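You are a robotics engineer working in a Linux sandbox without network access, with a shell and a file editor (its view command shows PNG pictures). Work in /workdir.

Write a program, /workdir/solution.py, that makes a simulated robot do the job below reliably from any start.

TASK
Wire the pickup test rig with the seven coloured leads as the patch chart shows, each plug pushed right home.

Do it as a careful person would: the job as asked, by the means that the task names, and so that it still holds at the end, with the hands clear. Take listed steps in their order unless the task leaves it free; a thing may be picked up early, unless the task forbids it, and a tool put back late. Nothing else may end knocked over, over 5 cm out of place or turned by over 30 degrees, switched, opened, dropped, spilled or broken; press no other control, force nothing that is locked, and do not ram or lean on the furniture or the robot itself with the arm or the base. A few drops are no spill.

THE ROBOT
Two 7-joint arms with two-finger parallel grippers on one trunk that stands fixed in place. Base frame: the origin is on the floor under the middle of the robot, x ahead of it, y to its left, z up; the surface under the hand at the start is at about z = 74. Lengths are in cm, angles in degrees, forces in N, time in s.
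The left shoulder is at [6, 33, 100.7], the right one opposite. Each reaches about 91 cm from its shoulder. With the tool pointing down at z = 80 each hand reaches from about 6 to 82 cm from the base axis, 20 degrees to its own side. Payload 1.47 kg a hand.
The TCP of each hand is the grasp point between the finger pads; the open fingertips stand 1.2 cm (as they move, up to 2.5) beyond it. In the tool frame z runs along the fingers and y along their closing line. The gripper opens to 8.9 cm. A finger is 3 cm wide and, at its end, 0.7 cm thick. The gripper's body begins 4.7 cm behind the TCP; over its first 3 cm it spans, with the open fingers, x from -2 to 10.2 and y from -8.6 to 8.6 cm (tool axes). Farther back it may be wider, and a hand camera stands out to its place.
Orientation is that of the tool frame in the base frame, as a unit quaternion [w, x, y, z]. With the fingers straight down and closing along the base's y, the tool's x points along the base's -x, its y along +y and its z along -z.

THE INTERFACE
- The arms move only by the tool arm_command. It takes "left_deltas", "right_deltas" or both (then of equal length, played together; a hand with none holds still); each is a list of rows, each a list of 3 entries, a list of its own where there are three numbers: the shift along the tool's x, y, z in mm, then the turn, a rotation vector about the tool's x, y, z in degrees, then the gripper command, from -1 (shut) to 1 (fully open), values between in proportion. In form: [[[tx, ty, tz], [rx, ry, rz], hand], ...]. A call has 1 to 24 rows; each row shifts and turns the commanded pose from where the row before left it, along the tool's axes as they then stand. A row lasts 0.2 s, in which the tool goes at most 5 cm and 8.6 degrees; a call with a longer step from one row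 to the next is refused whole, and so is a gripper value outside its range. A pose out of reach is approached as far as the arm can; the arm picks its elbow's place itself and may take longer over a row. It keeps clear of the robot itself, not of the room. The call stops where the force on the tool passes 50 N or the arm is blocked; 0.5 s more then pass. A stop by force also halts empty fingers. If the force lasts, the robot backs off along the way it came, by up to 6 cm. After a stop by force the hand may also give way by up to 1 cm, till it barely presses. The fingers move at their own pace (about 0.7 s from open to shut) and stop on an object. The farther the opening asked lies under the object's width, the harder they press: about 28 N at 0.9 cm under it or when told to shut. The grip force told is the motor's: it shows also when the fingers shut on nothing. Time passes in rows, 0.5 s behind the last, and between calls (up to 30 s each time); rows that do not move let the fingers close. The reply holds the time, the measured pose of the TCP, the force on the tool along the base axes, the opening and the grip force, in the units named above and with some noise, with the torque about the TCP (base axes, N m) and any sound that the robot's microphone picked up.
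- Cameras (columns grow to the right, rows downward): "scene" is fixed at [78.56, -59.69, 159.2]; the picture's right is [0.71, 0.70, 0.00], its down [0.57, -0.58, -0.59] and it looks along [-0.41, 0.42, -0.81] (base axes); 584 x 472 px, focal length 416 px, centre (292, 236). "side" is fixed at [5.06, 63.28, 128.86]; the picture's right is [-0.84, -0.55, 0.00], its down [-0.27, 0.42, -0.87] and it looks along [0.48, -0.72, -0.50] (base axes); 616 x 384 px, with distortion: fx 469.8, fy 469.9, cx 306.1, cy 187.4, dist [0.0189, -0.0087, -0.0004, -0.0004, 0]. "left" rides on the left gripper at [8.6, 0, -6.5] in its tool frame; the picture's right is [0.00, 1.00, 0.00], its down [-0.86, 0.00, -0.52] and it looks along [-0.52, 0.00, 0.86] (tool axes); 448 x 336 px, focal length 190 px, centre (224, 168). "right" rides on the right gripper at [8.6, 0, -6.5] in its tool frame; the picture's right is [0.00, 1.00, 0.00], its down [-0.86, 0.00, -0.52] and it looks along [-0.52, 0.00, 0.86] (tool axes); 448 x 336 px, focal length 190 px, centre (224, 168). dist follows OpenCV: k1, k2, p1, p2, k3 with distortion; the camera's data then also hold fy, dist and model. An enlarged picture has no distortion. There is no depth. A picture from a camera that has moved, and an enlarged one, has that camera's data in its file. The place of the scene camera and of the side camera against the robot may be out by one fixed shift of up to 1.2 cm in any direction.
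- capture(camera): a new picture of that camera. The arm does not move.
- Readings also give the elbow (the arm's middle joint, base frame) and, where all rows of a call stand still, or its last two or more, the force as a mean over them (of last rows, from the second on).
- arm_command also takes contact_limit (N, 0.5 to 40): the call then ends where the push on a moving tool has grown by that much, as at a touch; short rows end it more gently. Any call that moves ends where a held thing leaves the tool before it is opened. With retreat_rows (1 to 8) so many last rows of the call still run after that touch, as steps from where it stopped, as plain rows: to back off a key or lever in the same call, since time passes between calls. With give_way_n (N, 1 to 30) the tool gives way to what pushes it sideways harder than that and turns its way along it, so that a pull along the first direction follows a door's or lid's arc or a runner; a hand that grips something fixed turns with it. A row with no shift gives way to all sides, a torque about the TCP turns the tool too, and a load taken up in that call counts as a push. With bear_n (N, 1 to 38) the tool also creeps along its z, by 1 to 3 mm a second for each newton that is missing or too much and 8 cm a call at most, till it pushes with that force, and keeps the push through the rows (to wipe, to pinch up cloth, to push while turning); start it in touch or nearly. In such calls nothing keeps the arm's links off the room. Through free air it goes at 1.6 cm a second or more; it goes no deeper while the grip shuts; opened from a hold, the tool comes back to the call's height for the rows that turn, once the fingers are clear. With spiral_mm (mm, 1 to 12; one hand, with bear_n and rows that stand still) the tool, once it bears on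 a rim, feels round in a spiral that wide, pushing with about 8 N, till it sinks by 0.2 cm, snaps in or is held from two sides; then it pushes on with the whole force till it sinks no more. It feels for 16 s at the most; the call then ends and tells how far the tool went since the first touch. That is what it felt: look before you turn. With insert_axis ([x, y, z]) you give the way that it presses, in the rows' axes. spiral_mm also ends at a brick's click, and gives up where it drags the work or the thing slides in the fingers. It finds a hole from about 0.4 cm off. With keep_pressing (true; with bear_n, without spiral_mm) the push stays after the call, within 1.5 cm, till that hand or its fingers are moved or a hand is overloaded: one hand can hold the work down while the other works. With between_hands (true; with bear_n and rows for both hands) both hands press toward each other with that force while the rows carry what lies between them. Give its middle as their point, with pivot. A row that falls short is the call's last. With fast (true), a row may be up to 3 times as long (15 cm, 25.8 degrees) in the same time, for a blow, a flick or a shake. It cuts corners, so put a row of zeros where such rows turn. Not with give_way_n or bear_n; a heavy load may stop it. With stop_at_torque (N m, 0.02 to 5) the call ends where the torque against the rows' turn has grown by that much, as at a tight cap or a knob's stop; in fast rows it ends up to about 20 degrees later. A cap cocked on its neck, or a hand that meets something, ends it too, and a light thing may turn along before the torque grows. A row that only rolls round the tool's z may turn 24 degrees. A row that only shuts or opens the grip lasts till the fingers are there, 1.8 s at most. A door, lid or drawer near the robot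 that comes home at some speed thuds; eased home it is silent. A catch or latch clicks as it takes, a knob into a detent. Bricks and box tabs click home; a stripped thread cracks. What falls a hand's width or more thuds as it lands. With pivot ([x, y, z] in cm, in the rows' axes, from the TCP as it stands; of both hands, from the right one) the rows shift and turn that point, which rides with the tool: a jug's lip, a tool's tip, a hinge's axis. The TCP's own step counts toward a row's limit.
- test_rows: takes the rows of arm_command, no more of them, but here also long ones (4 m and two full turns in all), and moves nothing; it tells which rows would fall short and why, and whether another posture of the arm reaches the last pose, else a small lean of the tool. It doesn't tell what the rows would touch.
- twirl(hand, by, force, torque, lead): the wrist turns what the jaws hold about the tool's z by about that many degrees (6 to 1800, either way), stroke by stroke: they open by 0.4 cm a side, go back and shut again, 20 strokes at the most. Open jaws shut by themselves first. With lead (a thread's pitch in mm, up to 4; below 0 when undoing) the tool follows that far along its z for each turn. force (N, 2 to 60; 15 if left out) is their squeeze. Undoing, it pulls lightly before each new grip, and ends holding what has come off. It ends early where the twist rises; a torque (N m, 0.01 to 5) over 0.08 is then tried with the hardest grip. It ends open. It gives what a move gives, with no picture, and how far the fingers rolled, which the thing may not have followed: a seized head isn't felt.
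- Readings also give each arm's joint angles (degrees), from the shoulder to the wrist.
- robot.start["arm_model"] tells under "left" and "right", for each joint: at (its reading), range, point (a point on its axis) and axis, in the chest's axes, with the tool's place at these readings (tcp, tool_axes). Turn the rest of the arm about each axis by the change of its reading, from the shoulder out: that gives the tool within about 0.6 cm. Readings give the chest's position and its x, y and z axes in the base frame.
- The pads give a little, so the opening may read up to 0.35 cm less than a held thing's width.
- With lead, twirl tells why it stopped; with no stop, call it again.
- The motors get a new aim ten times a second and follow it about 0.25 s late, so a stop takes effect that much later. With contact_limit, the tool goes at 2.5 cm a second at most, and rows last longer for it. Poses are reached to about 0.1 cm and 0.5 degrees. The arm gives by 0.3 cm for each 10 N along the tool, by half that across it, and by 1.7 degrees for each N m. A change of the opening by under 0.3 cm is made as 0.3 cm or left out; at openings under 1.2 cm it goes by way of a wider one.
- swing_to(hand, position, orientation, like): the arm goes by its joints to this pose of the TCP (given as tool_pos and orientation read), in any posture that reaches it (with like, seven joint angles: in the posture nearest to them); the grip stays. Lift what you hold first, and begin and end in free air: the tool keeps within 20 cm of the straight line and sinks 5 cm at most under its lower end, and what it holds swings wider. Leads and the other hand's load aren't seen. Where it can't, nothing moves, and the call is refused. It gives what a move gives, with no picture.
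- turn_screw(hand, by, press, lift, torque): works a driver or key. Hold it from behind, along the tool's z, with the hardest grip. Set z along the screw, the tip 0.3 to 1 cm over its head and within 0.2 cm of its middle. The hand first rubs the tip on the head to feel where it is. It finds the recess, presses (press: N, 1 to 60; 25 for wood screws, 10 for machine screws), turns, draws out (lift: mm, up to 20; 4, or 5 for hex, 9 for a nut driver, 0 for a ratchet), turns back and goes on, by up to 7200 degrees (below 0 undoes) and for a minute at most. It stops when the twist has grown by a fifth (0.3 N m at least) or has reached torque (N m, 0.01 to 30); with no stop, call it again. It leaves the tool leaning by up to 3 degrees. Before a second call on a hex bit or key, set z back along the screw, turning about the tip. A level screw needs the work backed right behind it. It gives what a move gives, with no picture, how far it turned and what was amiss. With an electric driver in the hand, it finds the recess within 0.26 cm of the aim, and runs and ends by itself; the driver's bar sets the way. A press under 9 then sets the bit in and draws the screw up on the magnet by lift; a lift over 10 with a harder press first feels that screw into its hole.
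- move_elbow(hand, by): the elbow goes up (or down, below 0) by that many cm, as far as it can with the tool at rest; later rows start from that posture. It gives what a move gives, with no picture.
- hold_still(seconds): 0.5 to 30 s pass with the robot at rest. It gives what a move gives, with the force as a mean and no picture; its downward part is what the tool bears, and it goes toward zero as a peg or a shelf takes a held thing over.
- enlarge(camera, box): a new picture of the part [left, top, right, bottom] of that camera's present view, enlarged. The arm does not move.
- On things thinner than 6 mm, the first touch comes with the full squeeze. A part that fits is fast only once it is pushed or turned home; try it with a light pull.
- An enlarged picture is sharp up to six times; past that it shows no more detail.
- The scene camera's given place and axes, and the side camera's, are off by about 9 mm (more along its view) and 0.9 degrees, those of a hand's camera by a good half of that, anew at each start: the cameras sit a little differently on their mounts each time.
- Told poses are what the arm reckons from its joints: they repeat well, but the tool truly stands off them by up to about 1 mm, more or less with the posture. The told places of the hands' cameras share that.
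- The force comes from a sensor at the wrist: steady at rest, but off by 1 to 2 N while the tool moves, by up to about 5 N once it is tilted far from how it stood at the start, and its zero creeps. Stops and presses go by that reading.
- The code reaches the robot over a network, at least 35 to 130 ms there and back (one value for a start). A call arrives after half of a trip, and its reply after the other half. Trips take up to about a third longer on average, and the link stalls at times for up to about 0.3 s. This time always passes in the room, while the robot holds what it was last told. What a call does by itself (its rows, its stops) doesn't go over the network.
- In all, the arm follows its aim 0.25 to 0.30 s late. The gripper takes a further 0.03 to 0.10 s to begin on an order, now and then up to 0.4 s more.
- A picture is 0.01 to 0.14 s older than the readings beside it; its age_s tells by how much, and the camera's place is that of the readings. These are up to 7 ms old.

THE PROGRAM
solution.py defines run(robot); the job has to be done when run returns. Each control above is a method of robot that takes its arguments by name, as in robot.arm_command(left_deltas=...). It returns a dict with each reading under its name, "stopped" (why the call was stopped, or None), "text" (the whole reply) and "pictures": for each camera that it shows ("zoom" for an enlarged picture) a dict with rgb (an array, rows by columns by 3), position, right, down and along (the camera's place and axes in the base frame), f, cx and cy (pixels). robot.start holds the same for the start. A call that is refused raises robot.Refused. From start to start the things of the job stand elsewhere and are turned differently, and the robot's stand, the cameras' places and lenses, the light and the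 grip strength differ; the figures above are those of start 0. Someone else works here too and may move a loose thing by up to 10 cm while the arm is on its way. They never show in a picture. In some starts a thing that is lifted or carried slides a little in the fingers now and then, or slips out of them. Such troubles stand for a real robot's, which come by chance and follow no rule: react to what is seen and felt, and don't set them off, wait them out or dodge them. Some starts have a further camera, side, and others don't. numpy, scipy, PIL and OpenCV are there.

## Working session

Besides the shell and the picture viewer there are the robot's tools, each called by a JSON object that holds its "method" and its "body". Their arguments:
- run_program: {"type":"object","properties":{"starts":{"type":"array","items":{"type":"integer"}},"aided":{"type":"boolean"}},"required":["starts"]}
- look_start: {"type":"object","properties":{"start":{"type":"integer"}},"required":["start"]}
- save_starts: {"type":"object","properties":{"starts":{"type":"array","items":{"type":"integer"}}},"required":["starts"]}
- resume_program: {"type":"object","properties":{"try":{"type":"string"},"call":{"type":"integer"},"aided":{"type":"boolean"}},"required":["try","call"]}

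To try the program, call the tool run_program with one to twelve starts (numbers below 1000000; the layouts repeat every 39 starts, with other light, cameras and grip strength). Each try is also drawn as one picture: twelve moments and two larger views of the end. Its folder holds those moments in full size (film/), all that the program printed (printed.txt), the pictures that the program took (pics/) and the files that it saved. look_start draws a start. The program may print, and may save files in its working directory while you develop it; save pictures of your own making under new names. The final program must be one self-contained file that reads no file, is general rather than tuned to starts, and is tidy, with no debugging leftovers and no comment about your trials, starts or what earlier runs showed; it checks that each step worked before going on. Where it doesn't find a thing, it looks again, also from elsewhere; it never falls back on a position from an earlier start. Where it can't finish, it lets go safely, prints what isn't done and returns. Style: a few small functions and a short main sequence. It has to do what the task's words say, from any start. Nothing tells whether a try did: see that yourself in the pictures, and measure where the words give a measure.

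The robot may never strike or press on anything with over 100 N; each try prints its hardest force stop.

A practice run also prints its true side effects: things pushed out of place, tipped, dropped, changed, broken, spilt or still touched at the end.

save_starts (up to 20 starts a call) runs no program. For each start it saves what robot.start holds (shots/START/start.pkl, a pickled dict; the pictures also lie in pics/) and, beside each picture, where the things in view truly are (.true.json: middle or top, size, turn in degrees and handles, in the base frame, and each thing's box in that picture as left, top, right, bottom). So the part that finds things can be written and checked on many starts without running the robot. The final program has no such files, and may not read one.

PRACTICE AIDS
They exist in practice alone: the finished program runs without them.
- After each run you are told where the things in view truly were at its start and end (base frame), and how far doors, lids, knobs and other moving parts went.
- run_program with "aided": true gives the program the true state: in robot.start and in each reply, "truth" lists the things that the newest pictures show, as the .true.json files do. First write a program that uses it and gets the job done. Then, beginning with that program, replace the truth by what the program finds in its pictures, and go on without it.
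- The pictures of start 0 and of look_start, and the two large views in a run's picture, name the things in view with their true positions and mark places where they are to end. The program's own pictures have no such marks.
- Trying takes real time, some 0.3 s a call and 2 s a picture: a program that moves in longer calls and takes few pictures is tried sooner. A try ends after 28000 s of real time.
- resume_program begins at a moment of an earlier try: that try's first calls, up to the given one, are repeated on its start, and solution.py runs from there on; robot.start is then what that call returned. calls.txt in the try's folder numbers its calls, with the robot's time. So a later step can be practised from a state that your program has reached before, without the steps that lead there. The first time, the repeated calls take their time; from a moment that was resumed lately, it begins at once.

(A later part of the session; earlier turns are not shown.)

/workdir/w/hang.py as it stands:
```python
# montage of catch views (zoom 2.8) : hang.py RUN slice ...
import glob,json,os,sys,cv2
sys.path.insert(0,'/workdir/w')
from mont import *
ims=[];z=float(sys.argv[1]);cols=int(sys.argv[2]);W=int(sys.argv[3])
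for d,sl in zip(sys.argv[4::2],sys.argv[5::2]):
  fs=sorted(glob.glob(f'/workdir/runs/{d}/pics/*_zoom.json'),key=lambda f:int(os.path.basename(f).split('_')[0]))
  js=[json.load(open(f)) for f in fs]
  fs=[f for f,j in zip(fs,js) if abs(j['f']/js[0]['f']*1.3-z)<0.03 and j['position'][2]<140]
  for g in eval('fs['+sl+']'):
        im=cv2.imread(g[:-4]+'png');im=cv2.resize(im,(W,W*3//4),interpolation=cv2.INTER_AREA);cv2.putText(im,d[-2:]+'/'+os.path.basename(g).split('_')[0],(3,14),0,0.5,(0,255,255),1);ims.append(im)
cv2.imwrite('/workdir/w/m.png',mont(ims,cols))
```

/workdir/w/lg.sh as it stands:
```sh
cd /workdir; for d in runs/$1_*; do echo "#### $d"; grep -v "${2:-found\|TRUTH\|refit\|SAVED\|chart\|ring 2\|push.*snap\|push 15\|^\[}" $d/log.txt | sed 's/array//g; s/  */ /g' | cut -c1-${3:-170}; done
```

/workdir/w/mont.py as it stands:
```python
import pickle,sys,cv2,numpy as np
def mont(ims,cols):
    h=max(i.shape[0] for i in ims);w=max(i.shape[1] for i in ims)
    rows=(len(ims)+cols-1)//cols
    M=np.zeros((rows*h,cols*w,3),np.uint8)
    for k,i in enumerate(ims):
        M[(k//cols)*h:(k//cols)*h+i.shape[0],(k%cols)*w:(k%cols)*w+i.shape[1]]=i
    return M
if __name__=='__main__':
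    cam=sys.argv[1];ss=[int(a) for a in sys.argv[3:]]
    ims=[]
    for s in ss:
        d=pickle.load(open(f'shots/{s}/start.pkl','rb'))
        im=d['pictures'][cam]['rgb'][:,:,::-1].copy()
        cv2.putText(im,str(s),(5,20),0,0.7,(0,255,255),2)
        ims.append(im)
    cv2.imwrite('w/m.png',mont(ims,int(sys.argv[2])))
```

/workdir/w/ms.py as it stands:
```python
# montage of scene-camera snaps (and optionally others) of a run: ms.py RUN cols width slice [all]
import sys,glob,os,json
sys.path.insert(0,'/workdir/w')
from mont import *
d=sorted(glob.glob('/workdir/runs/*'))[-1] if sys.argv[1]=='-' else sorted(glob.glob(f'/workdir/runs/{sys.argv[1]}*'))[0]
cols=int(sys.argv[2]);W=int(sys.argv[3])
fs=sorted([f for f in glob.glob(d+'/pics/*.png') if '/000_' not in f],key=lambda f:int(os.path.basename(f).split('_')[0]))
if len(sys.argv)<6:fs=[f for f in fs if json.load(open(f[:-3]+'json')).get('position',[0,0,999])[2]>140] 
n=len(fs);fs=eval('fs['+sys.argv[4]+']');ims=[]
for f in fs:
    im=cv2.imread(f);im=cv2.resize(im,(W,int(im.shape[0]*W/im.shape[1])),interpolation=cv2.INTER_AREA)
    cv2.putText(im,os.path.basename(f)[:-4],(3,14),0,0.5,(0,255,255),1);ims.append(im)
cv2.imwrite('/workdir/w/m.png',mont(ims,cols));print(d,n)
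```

{"method": "run_program", "body": {"starts": [44,45,48,49,50,51,52,53,54,55]}}

```text
start 44: the program ran to its end; ended at 1471 s after 968 calls; force stops 1, the hardest at 50 N; side effects: none; picture: runs/039_start44/film.png
truly, at the start (base frame, cm): green patch lead middle [23.3, 34.5, 74.0]; green plug middle [30.9, 40.9, 74.7], turned -63.0 degrees; green plug middle [32.8, 37.2, 74.7], turned -63.0 degrees; red patch lead middle [26.1, 27.4, 74.3]; red plug middle [36.0, 28.5, 74.7], turned -96.0 degrees; red plug middle [35.6, 24.3, 74.7], turned -96.0 degrees; white patch lead middle [65.5, 42.4, 74.3]; white plug middle [55.6, 41.7, 74.7], turned 106.0 degrees; white plug middle [56.7, 37.7, 74.7], turned 106.0 degrees; purple patch lead middle [61.9, 32.5, 74.3]; purple plug middle [52.0, 31.8, 74.7], turned 106.0 degrees; purple plug middle [53.2, 27.7, 74.7], turned 106.0 degrees; blue patch lead middle [35.0, -30.5, 74.4]; blue plug middle [43.0, -24.2, 74.7], turned -62.0 degrees; blue plug middle [44.3, -28.0, 74.7], turned -63.0 degrees; orange patch lead middle [32.4, -36.2, 74.4]
truly, at the end (base frame, cm): green patch lead middle [49.8, 11.4, 83.3]; green plug middle [49.2, 3.8, 78.2], turned 158.0 degrees; green plug middle [43.0, 13.7, 78.1], turned 43.0 degrees; red patch lead middle [43.5, 17.4, 80.8]; red plug middle [49.2, 18.8, 78.1], turned 171.0 degrees; red plug middle [43.0, 8.8, 78.1], turned 41.0 degrees; white patch lead middle [48.3, -6.3, 81.0]; white plug middle [49.2, -1.3, 78.5], turned -162.0 degrees; white plug middle [43.0, -6.2, 78.1], turned 19.0 degrees; purple patch lead middle [48.9, -10.0, 84.2]; purple plug middle [43.0, -11.3, 78.1], turned 42.0 degrees; purple plug middle [49.2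, -15.9, 78.1], turned 164.0 degrees; blue patch lead middle [40.5, 10.3, 79.2]; blue plug middle [35.1, 13.9, 74.7], turned 116.0 degrees; blue plug middle [49.2, 13.8, 78.1], turned -163.0 degrees; orange patch lead middle [49.5, 0.3, 85.6]

start 45: the program ran to its end; ended at 1432 s after 929 calls; force stops 0; side effects: none; picture: runs/039_start45/film.png
truly, at the start (base frame, cm): green patch lead middle [30.3, 35.7, 74.3]; green plug middle [40.2, 34.7, 74.7], turned -108.0 degrees; green plug middle [38.8, 30.7, 74.7], turned -108.0 degrees; red patch lead middle [25.9, 24.7, 74.2]; red plug middle [35.8, 25.8, 74.7], turned -96.0 degrees; red plug middle [35.4, 21.7, 74.7], turned -96.0 degrees; white patch lead middle [66.8, 38.0, 74.3]; white plug middle [56.8, 38.2, 74.7], turned 101.0 degrees; white plug middle [57.6, 34.1, 74.7], turned 101.0 degrees; purple patch lead middle [63.4, 22.0, 74.3]; purple plug middle [54.4, 26.4, 74.7], turned 75.0 degrees; purple plug middle [53.5, 22.4, 74.7], turned 74.0 degrees; blue patch lead middle [22.9, -19.1, 74.0]; blue plug middle [32.8, -19.5, 74.7], turned -104.0 degrees; blue plug middle [31.8, -23.6, 74.7], turned -104.0 degrees; orange patch lead middle [27.3, -41.2, 74.3]
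truly, at the end (base frame, cm): green patch lead middle [49.3, 6.4, 84.7]; green plug middle [49.2, -1.2, 78.1], turned 168.0 degrees; green plug middle [43.0, 8.7, 78.1], turned 39.0 degrees; red patch lead middle [43.6, 12.3, 80.8]; red plug middle [49.2, 13.8, 78.1], turned 173.0 degrees; red plug middle [43.0, 3.8, 78.1], turned 31.0 degrees; white patch lead middle [48.2, -11.1, 81.2]; white plug middle [49.2, -6.2, 78.1], turned -170.0 degrees; white plug middle [43.0, -11.2, 78.1], turned 25.0 degrees; purple patch lead middle [47.4, -16.4, 87.0]; purple plug middle [49.2, -20.9, 78.1], turned -163.0 degrees; purple plug middle [43.0, -16.2, 78.1], turned 21.0 degrees; blue patch lead middle [49.7, 13.5, 85.2]; blue plug middle [49.2, 8.8, 78.1], turned 159.0 degrees; blue plug middle [43.0, 13.8, 78.2], turned 54.0 degrees; orange patch lead middle [49.0, -5.2, 86.3]

start 48: the program ran to its end; ended at 1580 s after 970 calls; force stops 0; side effects: none; picture: runs/039_start48/film.png
truly, at the start (base frame, cm): green patch lead middle [36.2, 31.1, 74.3]; green plug middle [45.1, 35.6, 74.7], turned -76.0 degrees; green plug middle [46.1, 31.6, 74.7], turned -76.0 degrees; red patch lead middle [36.2, 23.8, 74.3]; red plug middle [46.0, 25.6, 74.7], turned -92.0 degrees; red plug middle [45.8, 21.4, 74.7], turned -92.0 degrees; white patch lead middle [71.1, 37.7, 74.3]; white plug middle [61.1, 38.3, 74.7], turned 99.0 degrees; white plug middle [61.8, 34.1, 74.7], turned 99.0 degrees; purple patch lead middle [67.2, 20.7, 74.3]; purple plug middle [58.6, 25.8, 74.7], turned 71.0 degrees; purple plug middle [57.3, 21.8, 74.7], turned 71.0 degrees; blue patch lead middle [35.2, -26.6, 74.3]; blue plug middle [45.2, -26.7, 74.7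], turned -102.0 degrees; blue plug middle [44.3, -30.8, 74.7], turned -102.0 degrees; orange patch lead middle [32.0, -45.5, 74.3]
truly, at the end (base frame, cm): green patch lead middle [54.5, 6.5, 84.2]; green plug middle [54.2, -1.2, 78.1], turned 170.0 degrees; green plug middle [48.0, 8.8, 78.1], turned 38.0 degrees; red patch lead middle [53.4, 6.9, 80.8]; red plug middle [48.0, 3.8, 78.1], turned 22.0 degrees; red plug middle [54.2, 13.8, 78.1], turned -168.0 degrees; white patch lead middle [50.8, -4.5, 82.6]; white plug middle [48.0, -11.2, 78.1], turned 42.0 degrees; white plug middle [54.2, -6.2, 78.1], turned 168.0 degrees; purple patch lead middle [54.1, -15.1, 84.2]; purple plug middle [48.0, -16.3, 78.1], turned 45.0 degrees; purple plug middle [54.2, -20.9, 78.1], turned 166.0 degrees; blue patch lead middle [54.9, 14.1, 83.4]; blue plug middle [54.2, 8.8, 78.1], turned 171.0 degrees; blue plug middle [48.0, 13.8, 78.1], turned 44.0 degrees; orange patch lead middle [54.1, -5.2, 86.2]

start 49: the program ran to its end; ended at 1623 s after 999 calls; force stops 0; side effects: none; picture: runs/039_start49/film.png
truly, at the start (base frame, cm): green patch lead middle [37.9, 30.7, 74.3]; green plug middle [46.0, 36.1, 74.7], turned -72.0 degrees; green plug middle [48.0, 31.9, 74.7], turned -73.0 degrees; red patch lead middle [36.8, 28.6, 74.7]; red plug middle [46.2, 25.4, 74.7], turned -117.0 degrees; red plug middle [44.7, 22.7, 74.7], turned -116.0 degrees; white patch lead middle [66.5, 31.4, 74.3]; white plug middle [57.2, 34.6, 74.7], turned 81.0 degrees; white plug middle [56.5, 30.5, 74.7], turned 81.0 degrees; purple patch lead middle [76.2, 25.6, 74.3]; purple plug middle [66.6, 28.2, 74.7], turned 87.0 degrees; purple plug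 middle [66.4, 24.0, 74.7], turned 87.0 degrees; blue patch lead middle [32.1, -33.0, 73.8]; blue plug middle [41.3, -29.3, 74.7], turned -80.0 degrees; blue plug middle [42.0, -33.4, 74.7], turned -81.0 degrees; orange patch lead middle [37.8, -44.2, 74.3]
truly, at the end (base frame, cm): green patch lead middle [57.5, 6.4, 82.1]; green plug middle [53.0, 8.8, 78.1], turned 119.0 degrees; green plug middle [59.2, -1.2, 78.1], turned 94.0 degrees; red patch lead middle [54.5, 12.2, 80.8]; red plug middle [59.2, 13.8, 78.1], turned 173.0 degrees; red plug middle [53.0, 3.8, 78.1], turned 31.0 degrees; white patch lead middle [58.5, -11.4, 81.0]; white plug middle [59.2, -6.2, 78.1], turned -155.0 degrees; white plug middle [53.0, -11.2, 78.1], turned 23.0 degrees; purple patch lead middle [58.5, -17.4, 86.7]; purple plug middle [53.0, -16.3, 78.1], turned 41.0 degrees; purple plug middle [59.2, -20.9, 78.1], turned 175.0 degrees; blue patch lead middle [52.5, 6.8, 79.5]; blue plug middle [50.7, 12.6, 78.5], turned 91.0 degrees; blue plug middle [59.2, 8.8, 78.1], turned -170.0 degrees; orange patch lead middle [52.8, -8.7, 83.8]

start 50: the program ran to its end; ended at 1591 s after 1086 calls; force stops 0; side effects: none; picture: runs/039_start50/film.png
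truly, at the start (base frame, cm): green patch lead middle [26.6, 36.1, 74.3]; green plug middle [35.5, 40.5, 74.7], turned -76.0 degrees; green plug middle [36.5, 36.4, 74.7], turned -76.0 degrees; red patch lead middle [27.0, 29.0, 74.3]; red plug middle [36.4, 32.0, 74.7], turned -84.0 degrees; red plug middle [36.9, 27.8, 74.7], turned -84.0 degrees; white patch lead middle [57.3, 42.7, 74.3]; white plug middle [47.4, 42.7, 74.7], turned 102.0 degrees; white plug middle [48.3, 38.6, 74.7], turned 102.0 degrees; purple patch lead middle [64.6, 26.2, 74.3]; purple plug middle [56.1, 30.5, 74.7], turned 67.0 degrees; purple plug middle [54.4, 26.6, 74.7], turned 67.0 degrees; blue patch lead middle [25.8, -29.3, 74.3]; blue plug middle [32.3, -21.8, 74.7], turned -53.0 degrees; blue plug middle [34.9, -25.1, 74.7], turned -53.0 degrees; orange patch lead middle [32.1, -38.6, 74.3]
truly, at the end (base frame, cm): green patch lead middle [44.7, 11.4, 83.1]; green plug middle [44.2, 3.8, 78.1], turned 168.0 degrees; green plug middle [38.0, 13.7, 78.1], turned 40.0 degrees; red patch lead middle [38.5, 17.3, 80.7]; red plug middle [44.2, 18.8, 78.1], turned 166.0 degrees; red plug middle [38.0, 8.8, 78.1], turned 42.0 degrees; white patch lead middle [40.7, 0.4, 82.7]; white plug middle [38.0, -6.2, 78.1], turned 40.0 degrees; white plug middle [44.2, -1.2, 78.1], turned 168.0 degrees; purple patch lead middle [43.0, -9.4, 84.0]; purple plug middle [38.0, -11.2, 78.1], turned 55.0 degrees; purple plug middle [44.2, -15.9, 78.1], turned 180.0 degrees; blue patch lead middle [35.7, 11.2, 79.2]; blue plug middle [31.3, 16.9, 74.7], turned 118.0 degrees; blue plug middle [44.2, 13.8, 78.1], turned -163.0 degrees; orange patch lead middle [44.2, -0.1, 86.0]

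start 51: the program ran to its end; ended at 1568 s after 1032 calls; force stops 0; side effects: none; picture: runs/039_start51/film.png
truly, at the start (base frame, cm): green patch lead middle [38.4, 31.5, 74.3]; green plug middle [48.4, 30.7, 74.7], turned -106.0 degrees; green plug middle [47.2, 26.7, 74.7], turned -106.0 degrees; red patch lead middle [38.8, 17.0, 74.3]; red plug middle [48.0, 20.9, 74.7], turned -79.0 degrees; red plug middle [48.8, 16.8, 74.7], turned -79.0 degrees; white patch lead middle [69.3, 25.7, 74.3]; white plug middle [62.4, 32.8, 74.7], turned 56.0 degrees; white plug middle [60.1, 29.3, 74.7], turned 56.0 degrees; purple patch lead middle [81.2, 12.3, 74.3]; purple plug middle [72.7, 17.4, 74.7], turned 71.0 degrees; purple plug middle [71.3, 13.4, 74.7], turned 71.0 degrees; blue patch lead middle [41.5, -32.4, 74.3]; blue plug middle [51.4, -32.8, 74.7], turned -105.0 degrees; blue plug middle [50.3, -36.9, 74.7], turned -105.0 degrees; orange patch lead middle [49.3, -49.2, 74.3]
truly, at the end (base frame, cm): green patch lead middle [59.4, 1.4, 84.6]; green plug middle [59.2, -6.2, 78.1], turned 165.0 degrees; green plug middle [53.0, 3.7, 78.1], turned 40.0 degrees; red patch lead middle [53.5, 7.4, 80.7]; red plug middle [59.2, 8.8, 78.1], turned 166.0 degrees; red plug middle [53.0, -1.2, 78.1], turned 40.0 degrees; white patch lead middle [39.6, 2.4, 75.0]; white plug middle [42.3, -3.6, 74.7], turned -22.0 degrees; white plug middle [46.9, -4.2, 75.3], turned 53.0 degrees; purple patch lead middle [58.9, -20.1, 84.4]; purple plug middle [53.0, -21.2, 78.1], turned 40.0 degrees; purple plug middle [59.2, -25.9, 78.1], turned 165.0 degrees; blue patch lead middle [59.6, 9.0, 84.8]; blue plug middle [59.2, 3.8, 78.1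], turned 170.0 degrees; blue plug middle [53.0, 8.8, 78.1], turned 44.0 degrees; orange patch lead middle [59.2, -10.3, 86.1]

start 52: the program ran to its end; ended at 1496 s after 925 calls; force stops 0; side effects: none; picture: runs/039_start52/film.png
truly, at the start (base frame, cm): green patch lead middle [33.3, 30.6, 74.3]; green plug middle [41.9, 35.6, 74.7], turned -72.0 degrees; green plug middle [43.2, 31.6, 74.7], turned -72.0 degrees; red patch lead middle [38.6, 24.4, 74.3]; red plug middle [48.3, 26.6, 74.7], turned -90.0 degrees; red plug middle [48.3, 22.4, 74.7], turned -90.0 degrees; white patch lead middle [68.3, 39.4, 74.3]; white plug middle [58.7, 37.0, 74.7], turned 116.0 degrees; white plug middle [60.6, 33.2, 74.7], turned 116.0 degrees; purple patch lead middle [67.6, 22.6, 74.3]; purple plug middle [58.4, 26.4, 74.7], turned 79.0 degrees; purple plug middle [57.7, 22.3, 74.7], turned 79.0 degrees; blue patch lead middle [29.0, -35.8, 74.2]; blue plug middle [35.0, -27.3, 74.7], turned -45.0 degrees; blue plug middle [38.8, -33.0, 74.7], turned -63.0 degrees; orange patch lead middle [33.2, -37.1, 74.3]
truly, at the end (base frame, cm): green patch lead middle [54.7, 6.4, 83.1]; green plug middle [54.2, -1.2, 78.1], turned 170.0 degrees; green plug middle [48.0, 8.7, 78.1], turned 37.0 degrees; red patch lead middle [48.5, 12.4, 80.6]; red plug middle [54.2, 13.8, 78.1], turned 170.0 degrees; red plug middle [48.0, 3.8, 78.1], turned 36.0 degrees; white patch lead middle [53.2, -11.3, 81.0]; white plug middle [54.2, -6.2, 78.1], turned -166.0 degrees; white plug middle [48.0, -11.2, 78.1], turned 21.0 degrees; purple patch lead middle [53.9, -15.0, 84.1]; purple plug middle [48.0, -16.3, 78.1], turned 41.0 degrees; purple plug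 middle [54.2, -20.9, 78.1], turned 163.0 degrees; blue patch lead middle [46.6, 7.4, 79.9]; blue plug middle [45.0, 13.8, 78.5], turned 97.0 degrees; blue plug middle [54.2, 8.8, 78.1], turned -163.0 degrees; orange patch lead middle [47.9, -8.4, 83.7]

start 53: the program ran to its end; ended at 1492 s after 935 calls; force stops 0; side effects: none; picture: runs/039_start53/film.png
truly, at the start (base frame, cm): green patch lead middle [38.8, 26.5, 74.1]; green plug middle [48.7, 25.0, 74.7], turned -110.0 degrees; green plug middle [47.2, 21.0, 74.7], turned -111.0 degrees; red patch lead middle [50.0, 15.0, 74.3]; red plug middle [59.9, 15.6, 74.7], turned -98.0 degrees; red plug middle [59.3, 11.5, 74.7], turned -98.0 degrees; white patch lead middle [78.6, 30.0, 74.3]; white plug middle [69.1, 27.2, 74.7], turned 118.0 degrees; white plug middle [71.0, 23.5, 74.7], turned 118.0 degrees; purple patch lead middle [83.4, 14.5, 74.3]; purple plug middle [75.4, 17.6, 74.7], turned 79.0 degrees; purple plug middle [74.6, 13.5, 74.7], turned 79.0 degrees; blue patch lead middle [49.1, -31.4, 74.3]; blue plug middle [58.2, -35.3, 74.7], turned -125.0 degrees; blue plug middle [55.8, -38.8, 74.7], turned -125.0 degrees; orange patch lead middle [44.2, -52.9, 74.3]
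truly, at the end (base frame, cm): green patch lead middle [61.3, -6.1, 87.3]; green plug middle [58.0, -1.2, 78.1], turned 18.0 degrees; green plug middle [64.2, -11.2, 78.1], turned -158.0 degrees; red patch lead middle [63.2, -3.3, 80.7]; red plug middle [58.0, -6.2, 78.1], turned 23.0 degrees; red plug middle [64.2, 3.8, 78.1], turned -168.0 degrees; white patch lead middle [63.4, -21.2, 80.8]; white plug middle [64.2, -16.2, 78.1], turned -165.0 degrees; white plug middle [58.0, -21.2, 78.1], turned 23.0 degrees; purple patch lead middle [64.1, -25.4, 83.4]; purple plug middle [58.0, -26.2, 78.1], turned 6.0 degrees; purple plug middle [64.2, -30.9, 78.1], turned -176.0 degrees; blue patch lead middle [57.9, -2.0, 81.8]; blue plug middle [58.0, 3.8, 78.1], turned 20.0 degrees; blue plug middle [64.2, -1.2, 78.1], turned -176.0 degrees; orange patch lead middle [64.0, -15.2, 86.2]

start 54: the program ran to its end; ended at 1718 s after 1091 calls; force stops 0; side effects: none; picture: runs/039_start54/film.png
truly, at the start (base frame, cm): green patch lead middle [33.4, 41.1, 74.3]; green plug middle [42.5, 45.1, 74.7], turned -78.0 degrees; green plug middle [43.3, 41.0, 74.7], turned -78.0 degrees; red patch lead middle [26.0, 29.4, 74.2]; red plug middle [34.0, 35.4, 74.7], turned -66.0 degrees; red plug middle [35.7, 31.5, 74.7], turned -66.0 degrees; white patch lead middle [67.1, 45.1, 74.3]; white plug middle [57.7, 48.3, 74.7], turned 83.0 degrees; white plug middle [57.2, 44.1, 74.7], turned 83.0 degrees; purple patch lead middle [62.2, 32.5, 74.3]; purple plug middle [53.3, 36.7, 74.7], turned 77.0 degrees; purple plug middle [52.3, 32.7, 74.7], turned 76.0 degrees; blue patch lead middle [23.9, -3.2, 74.1]; blue plug middle [33.6, -5.7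, 74.7], turned -116.0 degrees; blue plug middle [31.7, -9.4, 74.7], turned -116.0 degrees; orange patch lead middle [29.0, -33.7, 74.3]
truly, at the end (base frame, cm): green patch lead middle [49.3, 16.3, 84.8]; green plug middle [49.2, 8.8, 78.1], turned 169.0 degrees; green plug middle [43.0, 18.7, 78.1], turned 39.0 degrees; red patch lead middle [43.5, 22.2, 80.6]; red plug middle [49.2, 23.8, 78.1], turned 167.0 degrees; red plug middle [43.0, 13.8, 78.1], turned 39.0 degrees; white patch lead middle [29.5, 2.9, 75.2]; white plug middle [31.8, -3.2, 74.7], turned -23.0 degrees; white plug middle [36.9, -3.5, 75.1], turned 52.0 degrees; purple patch lead middle [49.1, -5.1, 84.0]; purple plug middle [43.0, -6.2, 78.1], turned 39.0 degrees; purple plug middle [49.2, -10.9, 78.1], turned 169.0 degrees; blue patch lead middle [49.5, 23.4, 85.7]; blue plug middle [49.2, 18.8, 78.1], turned 158.0 degrees; blue plug middle [43.0, 23.8, 78.1], turned 55.0 degrees; orange patch lead middle [49.1, 4.8, 86.2]

start 55: the program ran to its end; ended at 1417 s after 889 calls; force stops 0; side effects: none; picture: runs/039_start55/film.png
truly, at the start (base frame, cm): green patch lead middle [45.3, 33.2, 74.3]; green plug middle [55.3, 33.8, 74.7], turned -99.0 degrees; green plug middle [54.6, 29.6, 74.7], turned -99.0 degrees; red patch lead middle [39.7, 16.1, 74.3]; red plug middle [48.7, 20.4, 74.7], turned -76.0 degrees; red plug middle [49.7, 16.3, 74.7], turned -76.0 degrees; white patch lead middle [75.3, 29.2, 74.3]; white plug middle [65.9, 32.4, 74.7], turned 83.0 degrees; white plug middle [65.5, 28.2, 74.7], turned 83.0 degrees; purple patch lead middle [73.5, 19.4, 74.3]; purple plug middle [63.8, 21.3, 74.7], turned 91.0 degrees; purple plug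 middle [63.8, 17.1, 74.7], turned 91.0 degrees; blue patch lead middle [39.9, -38.7, 74.3]; blue plug middle [48.1, -33.0, 74.7], turned -67.0 degrees; blue plug middle [49.7, -36.8, 74.7], turned -67.0 degrees; orange patch lead middle [49.8, -47.8, 74.3]
truly, at the end (base frame, cm): green patch lead middle [59.6, 1.5, 82.8]; green plug middle [59.2, -6.2, 78.1], turned 171.0 degrees; green plug middle [53.0, 3.7, 78.1], turned 36.0 degrees; red patch lead middle [53.6, 7.4, 80.7]; red plug middle [59.2, 8.8, 78.1], turned 171.0 degrees; red plug middle [53.0, -1.2, 78.1], turned 35.0 degrees; white patch lead middle [58.2, -16.3, 81.0]; white plug middle [59.2, -11.2, 78.1], turned -165.0 degrees; white plug middle [53.0, -16.2, 78.1], turned 22.0 degrees; purple patch lead middle [58.9, -20.0, 84.3]; purple plug middle [53.0, -21.2, 78.1], turned 38.0 degrees; purple plug middle [59.2, -25.9, 78.2], turned 168.0 degrees; blue patch lead middle [53.1, 2.6, 82.2]; blue plug middle [53.0, 8.8, 78.1], turned 13.0 degrees; blue plug middle [59.2, 3.8, 78.1], turned -171.0 degrees; orange patch lead middle [59.2, -10.0, 85.9]
```

```bash
cd /workdir; sh w/lg.sh 039 'found\|TRUTH\|refit\|SAVED\|chart\|ring\|push\|^\[\|hangs\|pick\|tip\|probes [1-6] \|inspect' 150 | sed 's/^== \([a-z]*\).*/\1/' | tr '\n' '|' | sed 's/####/\n####/g; s/SETBACK/\n  SETBACK/g'
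```

```text
#### runs/039_start44|red| probes 10 [[-0.12,-0.01,0.06],[-0.36,0.07,0.06],[-0.28,-0.14,0.08],[0.22,-0.02,0.02],[0.05,0.13,0.09],[-0.01,-0.15,0.23],[-0.19,0.22,0.23],[-0.54,-0.|blue|yellow|green|white|orange|purple|END 14 1471.3|
#### runs/039_start45|red|blue|yellow|green|white|orange|purple|END 14 1431.7|
#### runs/039_start48|red|blue|yellow|green| probes none [[-0.05,-0.01,0.34],[0.17,0.01,0.34],[0.08,0.17,0.35],[-0.41,0.01,0.35],[-0.22,0.15,0.32],[-0.17,-0.25,0.36],[0.54,0.03,0.18],[0.36,-0.16| probes none [[-0.08,-0.01,0.45],[0.17,0.02,0.46],[0.07,-0.12,0.44],[-0.36,-0.06,0.46],[-0.24,-0.21,0.46],[-0.09,0.22,0.43],[0.5,0.03,0.31],[0.39,-0.2|white| probes none [[-0.04,-0.01,0.01],[-0.24,-0.05,0.01],[-0.11,-0.23,0.03],[0.29,0.03,0.02],[0.11,-0.15,0.0],[-0.53,0.06,0.03],[-0.19,0.21,0.02],[0.02,0.1|orange|purple|END 14 1580.2|
#### runs/039_start49|red| probes none [[-0.1,0.04,-0.21],[-0.18,0.04,-0.14],[0.03,0.08,-0.27],[0.09,-0.11,-0.1],[-0.04,0.28,-0.22],[0.12,0.18,-0.17],[-0.46,-0.02,-0.03],[-0.22|blue|yellow|green|white|orange|purple| best only 0.5|
  SETBACK the purple plug does not hang free [([-22., 0., 60., 97., -0., 83., 129.]), ([-29., 15., 55., 111., 4., 65., 74.])] [(1.37), (8.89)]| best only 0.49|
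  SETBACK the purple plug does not hang free [([-20., 1., 60., 96., -1., 84., 129.]), ([-29., 15., 55., 111., 4., 64., 74.])] [(1.37), (8.85)]| best only 0.53|
  SETBACK the purple plug does not hang free [([-19., 1., 58., 96., -1., 84., 129.]), ([-28., 15., 54., 111., 4., 65., 74.])] [(1.37), (8.89)]|END 14 1623.2|
#### runs/039_start50|red|blue|yellow| off [-0.07 -0.04 2.68] 0.4 None [-53.8 -75.5 48.6 113.4 56.4 119.4 88. ]| off [-0.06 -0.04 2.69] 0.4 None [-53.9 -75.5 48.6 113.4 56.4 119.4 88. ]|
  SETBACK the right hand did not get there: out of reach [([-28., -21., -1., 114., -0., 86., -29.]), ([-54., -76., 49., 113., 56., 119., 88.])] [(8.83),| off [0.03 0. 2.55] 0.2 None [-53.6 -75.2 48.9 113.5 56.2 118.8 88.7]| off [ 0.03 -0.01 2.56] 0.3 None [-53.6 -75.2 48.9 113.5 56.2 118.8 88.7]|
  SETBACK the right hand did not get there: out of reach [([-28., -21., -1., 114., -0., 87., -29.]), ([-54., -75., 49., 114., 56., 119., 89.])] [(2.72),| off [0.03 0. 2.67] 0.4 None [-53.7 -75.3 48.8 113.3 56.2 119.1 88.2]| off [ 0.04 -0.01 2.68] 0.2 None [-53.7 -75.2 48.8 113.3 56.2 119.1 88.2]|
  SETBACK the right hand did not get there: out of reach [([-27., -21., -2., 114., -1., 87., -29.]), ([-54., -75., 49., 113., 56., 119., 88.])] [(2.72),|
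  SETBACK the right hand did not get there: out of reach [([-27., -21., -2., 114., -1., 87., -28.]), ([-93., 76., 147., 177., -73., 60., 107.])] [(2.72)|green|white|orange|purple|END 14 1591.5|
#### runs/039_start51|red|blue|yellow|green|white| best only 0.58|
  SETBACK the white plug does not hang free [([ -4., 11., 27., 110., 12., 66., 68.]), ([-62., -34., 80., 100., 33., 87., 104.])] [(8.87), (1.4)]| best only 0.55|
  SETBACK the white plug does not hang free [([-28., 15., 54., 110., 4., 65., 74.]), ([-62., -33., 80., 100., 33., 86., 103.])] [(8.87), (1.4)]| best only 0.53|
  SETBACK the white plug does not hang free [([-28., 15., 54., 110., 4., 65., 74.]), ([-63., -33., 81., 100., 32., 87., 104.])] [(8.87), (1.4)]| best only 0.52|
  SETBACK the white plug does not hang free [([-28., 15., 54., 111., 5., 64., 74.]), ([-61., -4., 97., 96., 4., 84., 126.])] [(8.87), (1.37)]| best only 0.43|
  SETBACK the white plug does not hang free [([-28., 15., 54., 110., 4., 65., 74.]), ([-61., -4., 97., 96., 4., 84., 125.])] [(8.84), (1.37)]| best only 0.47|
  SETBACK the white plug does not hang free [([-28., 15., 54., 110., 4., 65., 74.]), ([-63., -3., 100., 96., 3., 84., 126.])] [(8.87), (1.37)]|orange|purple|END 12 1568.0|
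#### runs/039_start52|red|blue|yellow|green|white|orange|purple|END 14 1496.1|
#### runs/039_start53|red|blue|yellow|green| probes 11 [[-0.05,0.42,-0.47],[-0.03,0.36,-0.26],[-0.33,-0.01,-0.07],[0.03,0.37,-0.19],[-0.02,0.36,-0.21],[-0.07,0.04,-0.04],[-0.17,0.38,-0.17],[0.02|white|orange|purple|END 14 1492.1|
#### runs/039_start54|red|blue|yellow|green| probes none [[-0.11,0.11,0.4],[-0.33,0.07,0.38],[-0.24,0.3,0.39],[0.18,0.08,0.37],[0.06,0.27,0.38],[-0.56,0.2,0.35],[-0.1,-0.14,0.38],[-0.57,-0.05,0.|white| best only 0.45|
  SETBACK the white plug does not hang free [([ 12., -8., 15., 130., 21., 63., 66.]), ([-34., -39., 60., 114., 33., 88., 109.])] [(8.89), (1.41)]| best only 0.47|
  SETBACK the white plug does not hang free [([-35., -14., 58., 129., 30., 68., 58.]), ([-34., -40., 60., 115., 33., 88., 108.])] [(8.84), (1.41)]| best only 0.44|
  SETBACK the white plug does not hang free [([-35., -15., 59., 129., 31., 68., 57.]), ([-33., -39., 60., 115., 33., 88., 108.])] [(8.89), (1.41)]| best only 0.49|
  SETBACK the white plug does not hang free [([-35., -15., 58., 129., 31., 68., 58.]), ([ -6., -21., 44., 111., 14., 84., 125.])] [(8.84), (1.41)]| best only 0.35|
  SETBACK the white plug does not hang free [([-36., -14., 59., 129., 31., 68., 58.]), ([ -6., -20., 44., 111., 14., 84., 125.])] [(8.89), (1.41)]| best only 0.35|
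  SETBACK the white plug does not hang free [([-36., -15., 59., 129., 31., 68., 58.]), ([ -6., -21., 44., 111., 14., 84., 125.])] [(8.84), (1.41)]|orange|purple|END 12 1717.6|
#### runs/039_start55|red|blue|yellow|green|white| best only 0.33|
  SETBACK the white plug does not hang free [([ 139., -24., -109., 110., -7., 65., 82.]), ([-63., -34., 80., 100., 33., 87., 103.])] [(8.88), (1.4)]|orange|purple|END 14 1417.2|
```

```bash
cd /workdir && grep -h inspect runs/039_start{44,49,52}/log.txt | cut -c1-75 | awk '{printf "%s%s", $0, (NR%2?" | ":"\n")}' | sed 's/  */ /g; s/inspect//g'; grep -A14 "== blue" runs/039_start52/log.txt | grep -v found | cut -c1-150;  grep -A34 "== blue" runs/039_start52/log.txt | tail -20 | grep "tip\|push\|probes" | cut -c1-150; python3 w/ms.py 039_start52 4 440 "0:4"; cp w/m.png w/m1.png;  python3 w/ms.py 039_start44 4 440 "0:8"; python3 -c "
import cv2,numpy as np
a,b=cv2.imread('w/m1.png'),cv2.imread('w/m.png');cv2.imwrite('w/m.png',np.vstack([a,b]))"
```

```text
  A red 0.42 0.42 [-0.06 0.01 0.06] [1, 0, 0] |  3 red 0.65 0.58 [-0.06 0.09 -0.19] [0, 1, 0]
  B blue 0.72 0.7 [-0.01 0.06 -0.16] [0, 0, 0] |  1 blue 1.53 1.46 [0.09 0.68 1.44] [0, 1, 1]
  C yellow 0.31 0.3 [-0.01 -0.01 -0.13] [0, 0, 0] |  D green 0.43 0.42 [-0.01 -0.01 0.11] [0, 0, 0]
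  2 green 0.56 0.54 [ 0.03 -0.02 -0.19] [0, 0, 0] |  4 orange 0.41 0.4 [ 0.01 -0.02 -0.08] [0, 1, 0]
  5 yellow 0.54 0.43 [ 0. 0.13 -0.18] [0, 0, 0] |  E white 0.47 0.44 [-0.09 -0.02 0.12] [0, 0, 0]
  6 white 0.45 0.38 [-0.02 0.07 -0.24] [0, 0, 0] |  F orange 0.46 0.4 [-0.05 0.06 -0.22] [0, 0, 0]
  IN purple 0.36 0.29 [-0.06 0.07 -0.07] [0, 0, 0] |  OUT purple 0.33 0.28 [-0.03 -0.03 -0.23] [0, 0, 0]
  A red 0.46 0.45 [-0.02 0.05 -0.12] [1, 0, 0] |  3 red 0.49 0.42 [ 0.06 0.03 -0.4 ] [0, 0, 0]
  B blue 0.69 0.65 [-0.02 -0.12 0.39] [0, 0, 0] |  1 blue 1.57 1.44 [ 0.03 -2.97 1.35] [0, 1, 1]
  C yellow 0.38 0.3 [-0.04 -0.01 -0.27] [0, 1, 0] |  D green 0.65 0.63 [-0.05 -0.02 0.07] [0, 0, 1]
  2 green 0.33 0.23 [-0.04 -0. -0.32] [0, 0, 0] |  4 orange 0.39 0.37 [-0.04 0.01 -0.1 ] [0, 0, 0]
  5 yellow 0.55 0.45 [-0. 0.11 -0.23] [0, 0, 1] |  E white 0.65 0.62 [-0.01 -0.02 -0.14] [0, 0, 0]
  6 white 0.32 0.21 [ 0.03 0.03 -0.37] [0, 0, 0] |  F orange 0.78 0.71 [ 0.06 -0.01 -0.46] [0, 0, 0]
  IN purple 0.32 0.29 [-0.04 0.01 -0.1 ] [0, 0, 0] |  OUT purple 0.31 0.23 [-0.01 -0.1 -0.34] [0, 0, 0]
  A red 0.39 0.35 [-0.06 0.05 -0.11] [1, 0, 0] |  3 red 0.67 0.58 [-0.08 0.08 -0.29] [0, 1, 0]
  B blue 0.69 0.66 [-0.02 0.04 -0.28] [0, 0, 0] |  1 blue 1.55 1.47 [ 1.28 -0.3 -0.68] [0, 1, 1]
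  C yellow 0.31 0.25 [-0.01 -0.05 -0.21] [0, 0, 0] |  D green 0.36 0.33 [-0.03 -0.04 -0.11] [0, 0, 0]
  2 green 0.47 0.42 [-0.04 -0.01 -0.25] [0, 0, 0] |  4 orange 0.39 0.38 [-0.07 0.01 -0.06] [0, 1, 0]
  5 yellow 0.72 0.51 [-0.05 0.18 -0.33] [0, 0, 0] |  E white 0.57 0.53 [ 0.03 0.04 -0.25] [0, 0, 0]
  6 white 0.55 0.49 [ 0.02 0.02 -0.32] [0, 0, 0] |  F orange 0.66 0.58 [ 0.05 0.01 -0.36] [1, 0, 0]
  IN purple 0.28 0.25 [ 0.03 0.01 -0.18] [0, 0, 0] |  OUT purple 0.36 0.24 [ 0.02 -0.1 -0.36] [0, 0, 0]
== blue 1 B 04:59:36
SAVED 275.4
 pick right -0.2 [ -9.92 -47.22  -3.14] [ 0.9   0.43 -0.  ] [1. 0. 0.] [-0.  0. -1.]
   refit 0.07 [ 0.01 -0.02 -0.12] [-0.01  0.02 -0.  ]
 hangs left [ 0.4   0.76 -0.1 ] [ 0.04 -0.1  -0.99] 90
 hangs right [0.15 0.35 0.31] [-0.07  0.09 -0.99] 90
   ring 1 [-0.2  -0.02  0.  ] -0.0 [0. 0. 0.]
   probes 3 [[-0.09,0.06,-0.8],[-0.23,0.04,-0.05],[-0.03,0.03,-0.97]]
   push 15 -0.9 [-0.9  1.1 14.3] 1.39 
   push 19 -1.0 [-1.   0.3 18.1] 1.39 snap
   tip right B -90 [ 0.07  0.08 -2.86] [-106.  -47.  128.  104.   93.   62.   65.]
   probes 1 [[-0.19,-0.11,-1.07]]
   push 15 -0.83 [-1.4  0.2 12.8] 1.39 
   push 19 -1.23 [0.8 0.5 9.5] 1.39 snap
   tip left 1 120 [-0.1  -0.12 -3.13] [-30.  12.  51. 142.  95.  17.  47.]
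/workdir/runs/039_start52 7
/workdir/runs/039_start44 7
```

View /workdir/w/m.png

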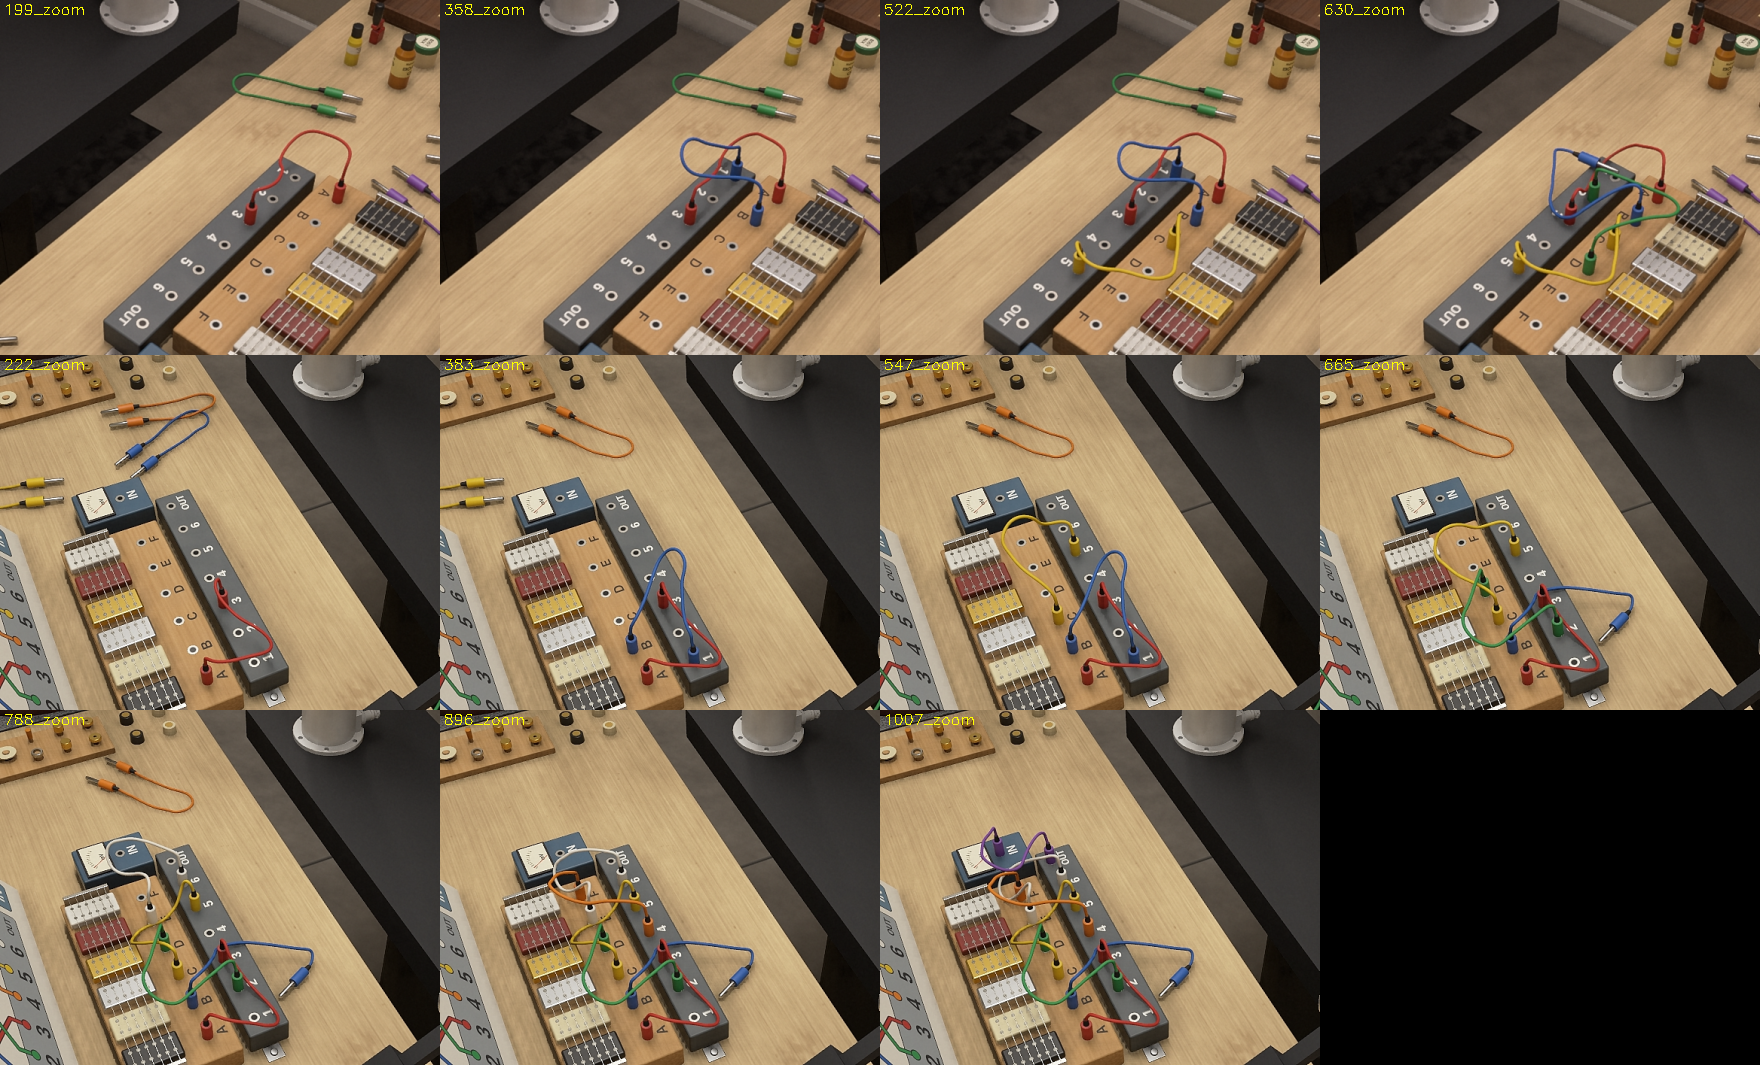

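```bash
cd /workdir && python3 w/hang.py 2.8 6 310 039_start51 24:30 039_start51 36:39  039_start54 27:30 039_start54 36:39 039_start49 36:39; grep -n "force on the tool" runs/039_start44/calls.txt runs/039_start44/printed.txt | head -3; grep -B3 -A3 "1[0-9][0-9]\.\|stop" runs/039_start44/calls.txt | grep -i "stop" | head; grep -A22 "== white" runs/039_start44/log.txt | grep -v "found\|refit" | cut -c1-170
```

```text
== white 6 E 05:05:49
SAVED 901.4
 pick left -0.5 [14.53 18.92 -2.75] [-0.96 -0.27  0.05] [1. 0. 0.] [-0.05 -0.01 -1.  ]
 hangs right [ 0.71 -1.18  0.44] [ 0.07  0.11 -0.99] 90
 hangs left [-0.15 -0.34  0.56] [-0.08  0.   -1.  ] 90
   ring 1 [-0.12 -0.02 -0.  ] -0.0 [0. 0. 0.]
   probes 1 [[-0.11,0.17,-1.03]]
   push 15 -0.97 [-1.7 -2.  13.9] 1.4 
   push 19 -0.8 [-2.1 -1.9 18.8] 1.4 
   push 23 -0.08 [-0.6 -0.7 23.1] 1.4 
   push 27 -0.36 [-1.2 -1.2 25.3] 1.4 
   push 16 -0.02 [-0.7 -0.2 16.9] 0.65 
   push 22 -0.17 [-0.9 -0.9 22.8] 0.65 
   push 28 -0.32 [-1.3 -0.7  2.1] 0.72 snap
   tip right E -90 [ 0.23  0.31 -0.84] [-24.  26.  53. 129.  48.  22.  70.]
   ring 1 [ 0.01  0.26 -0.  ] -0.0 [0. 0. 0.]
```

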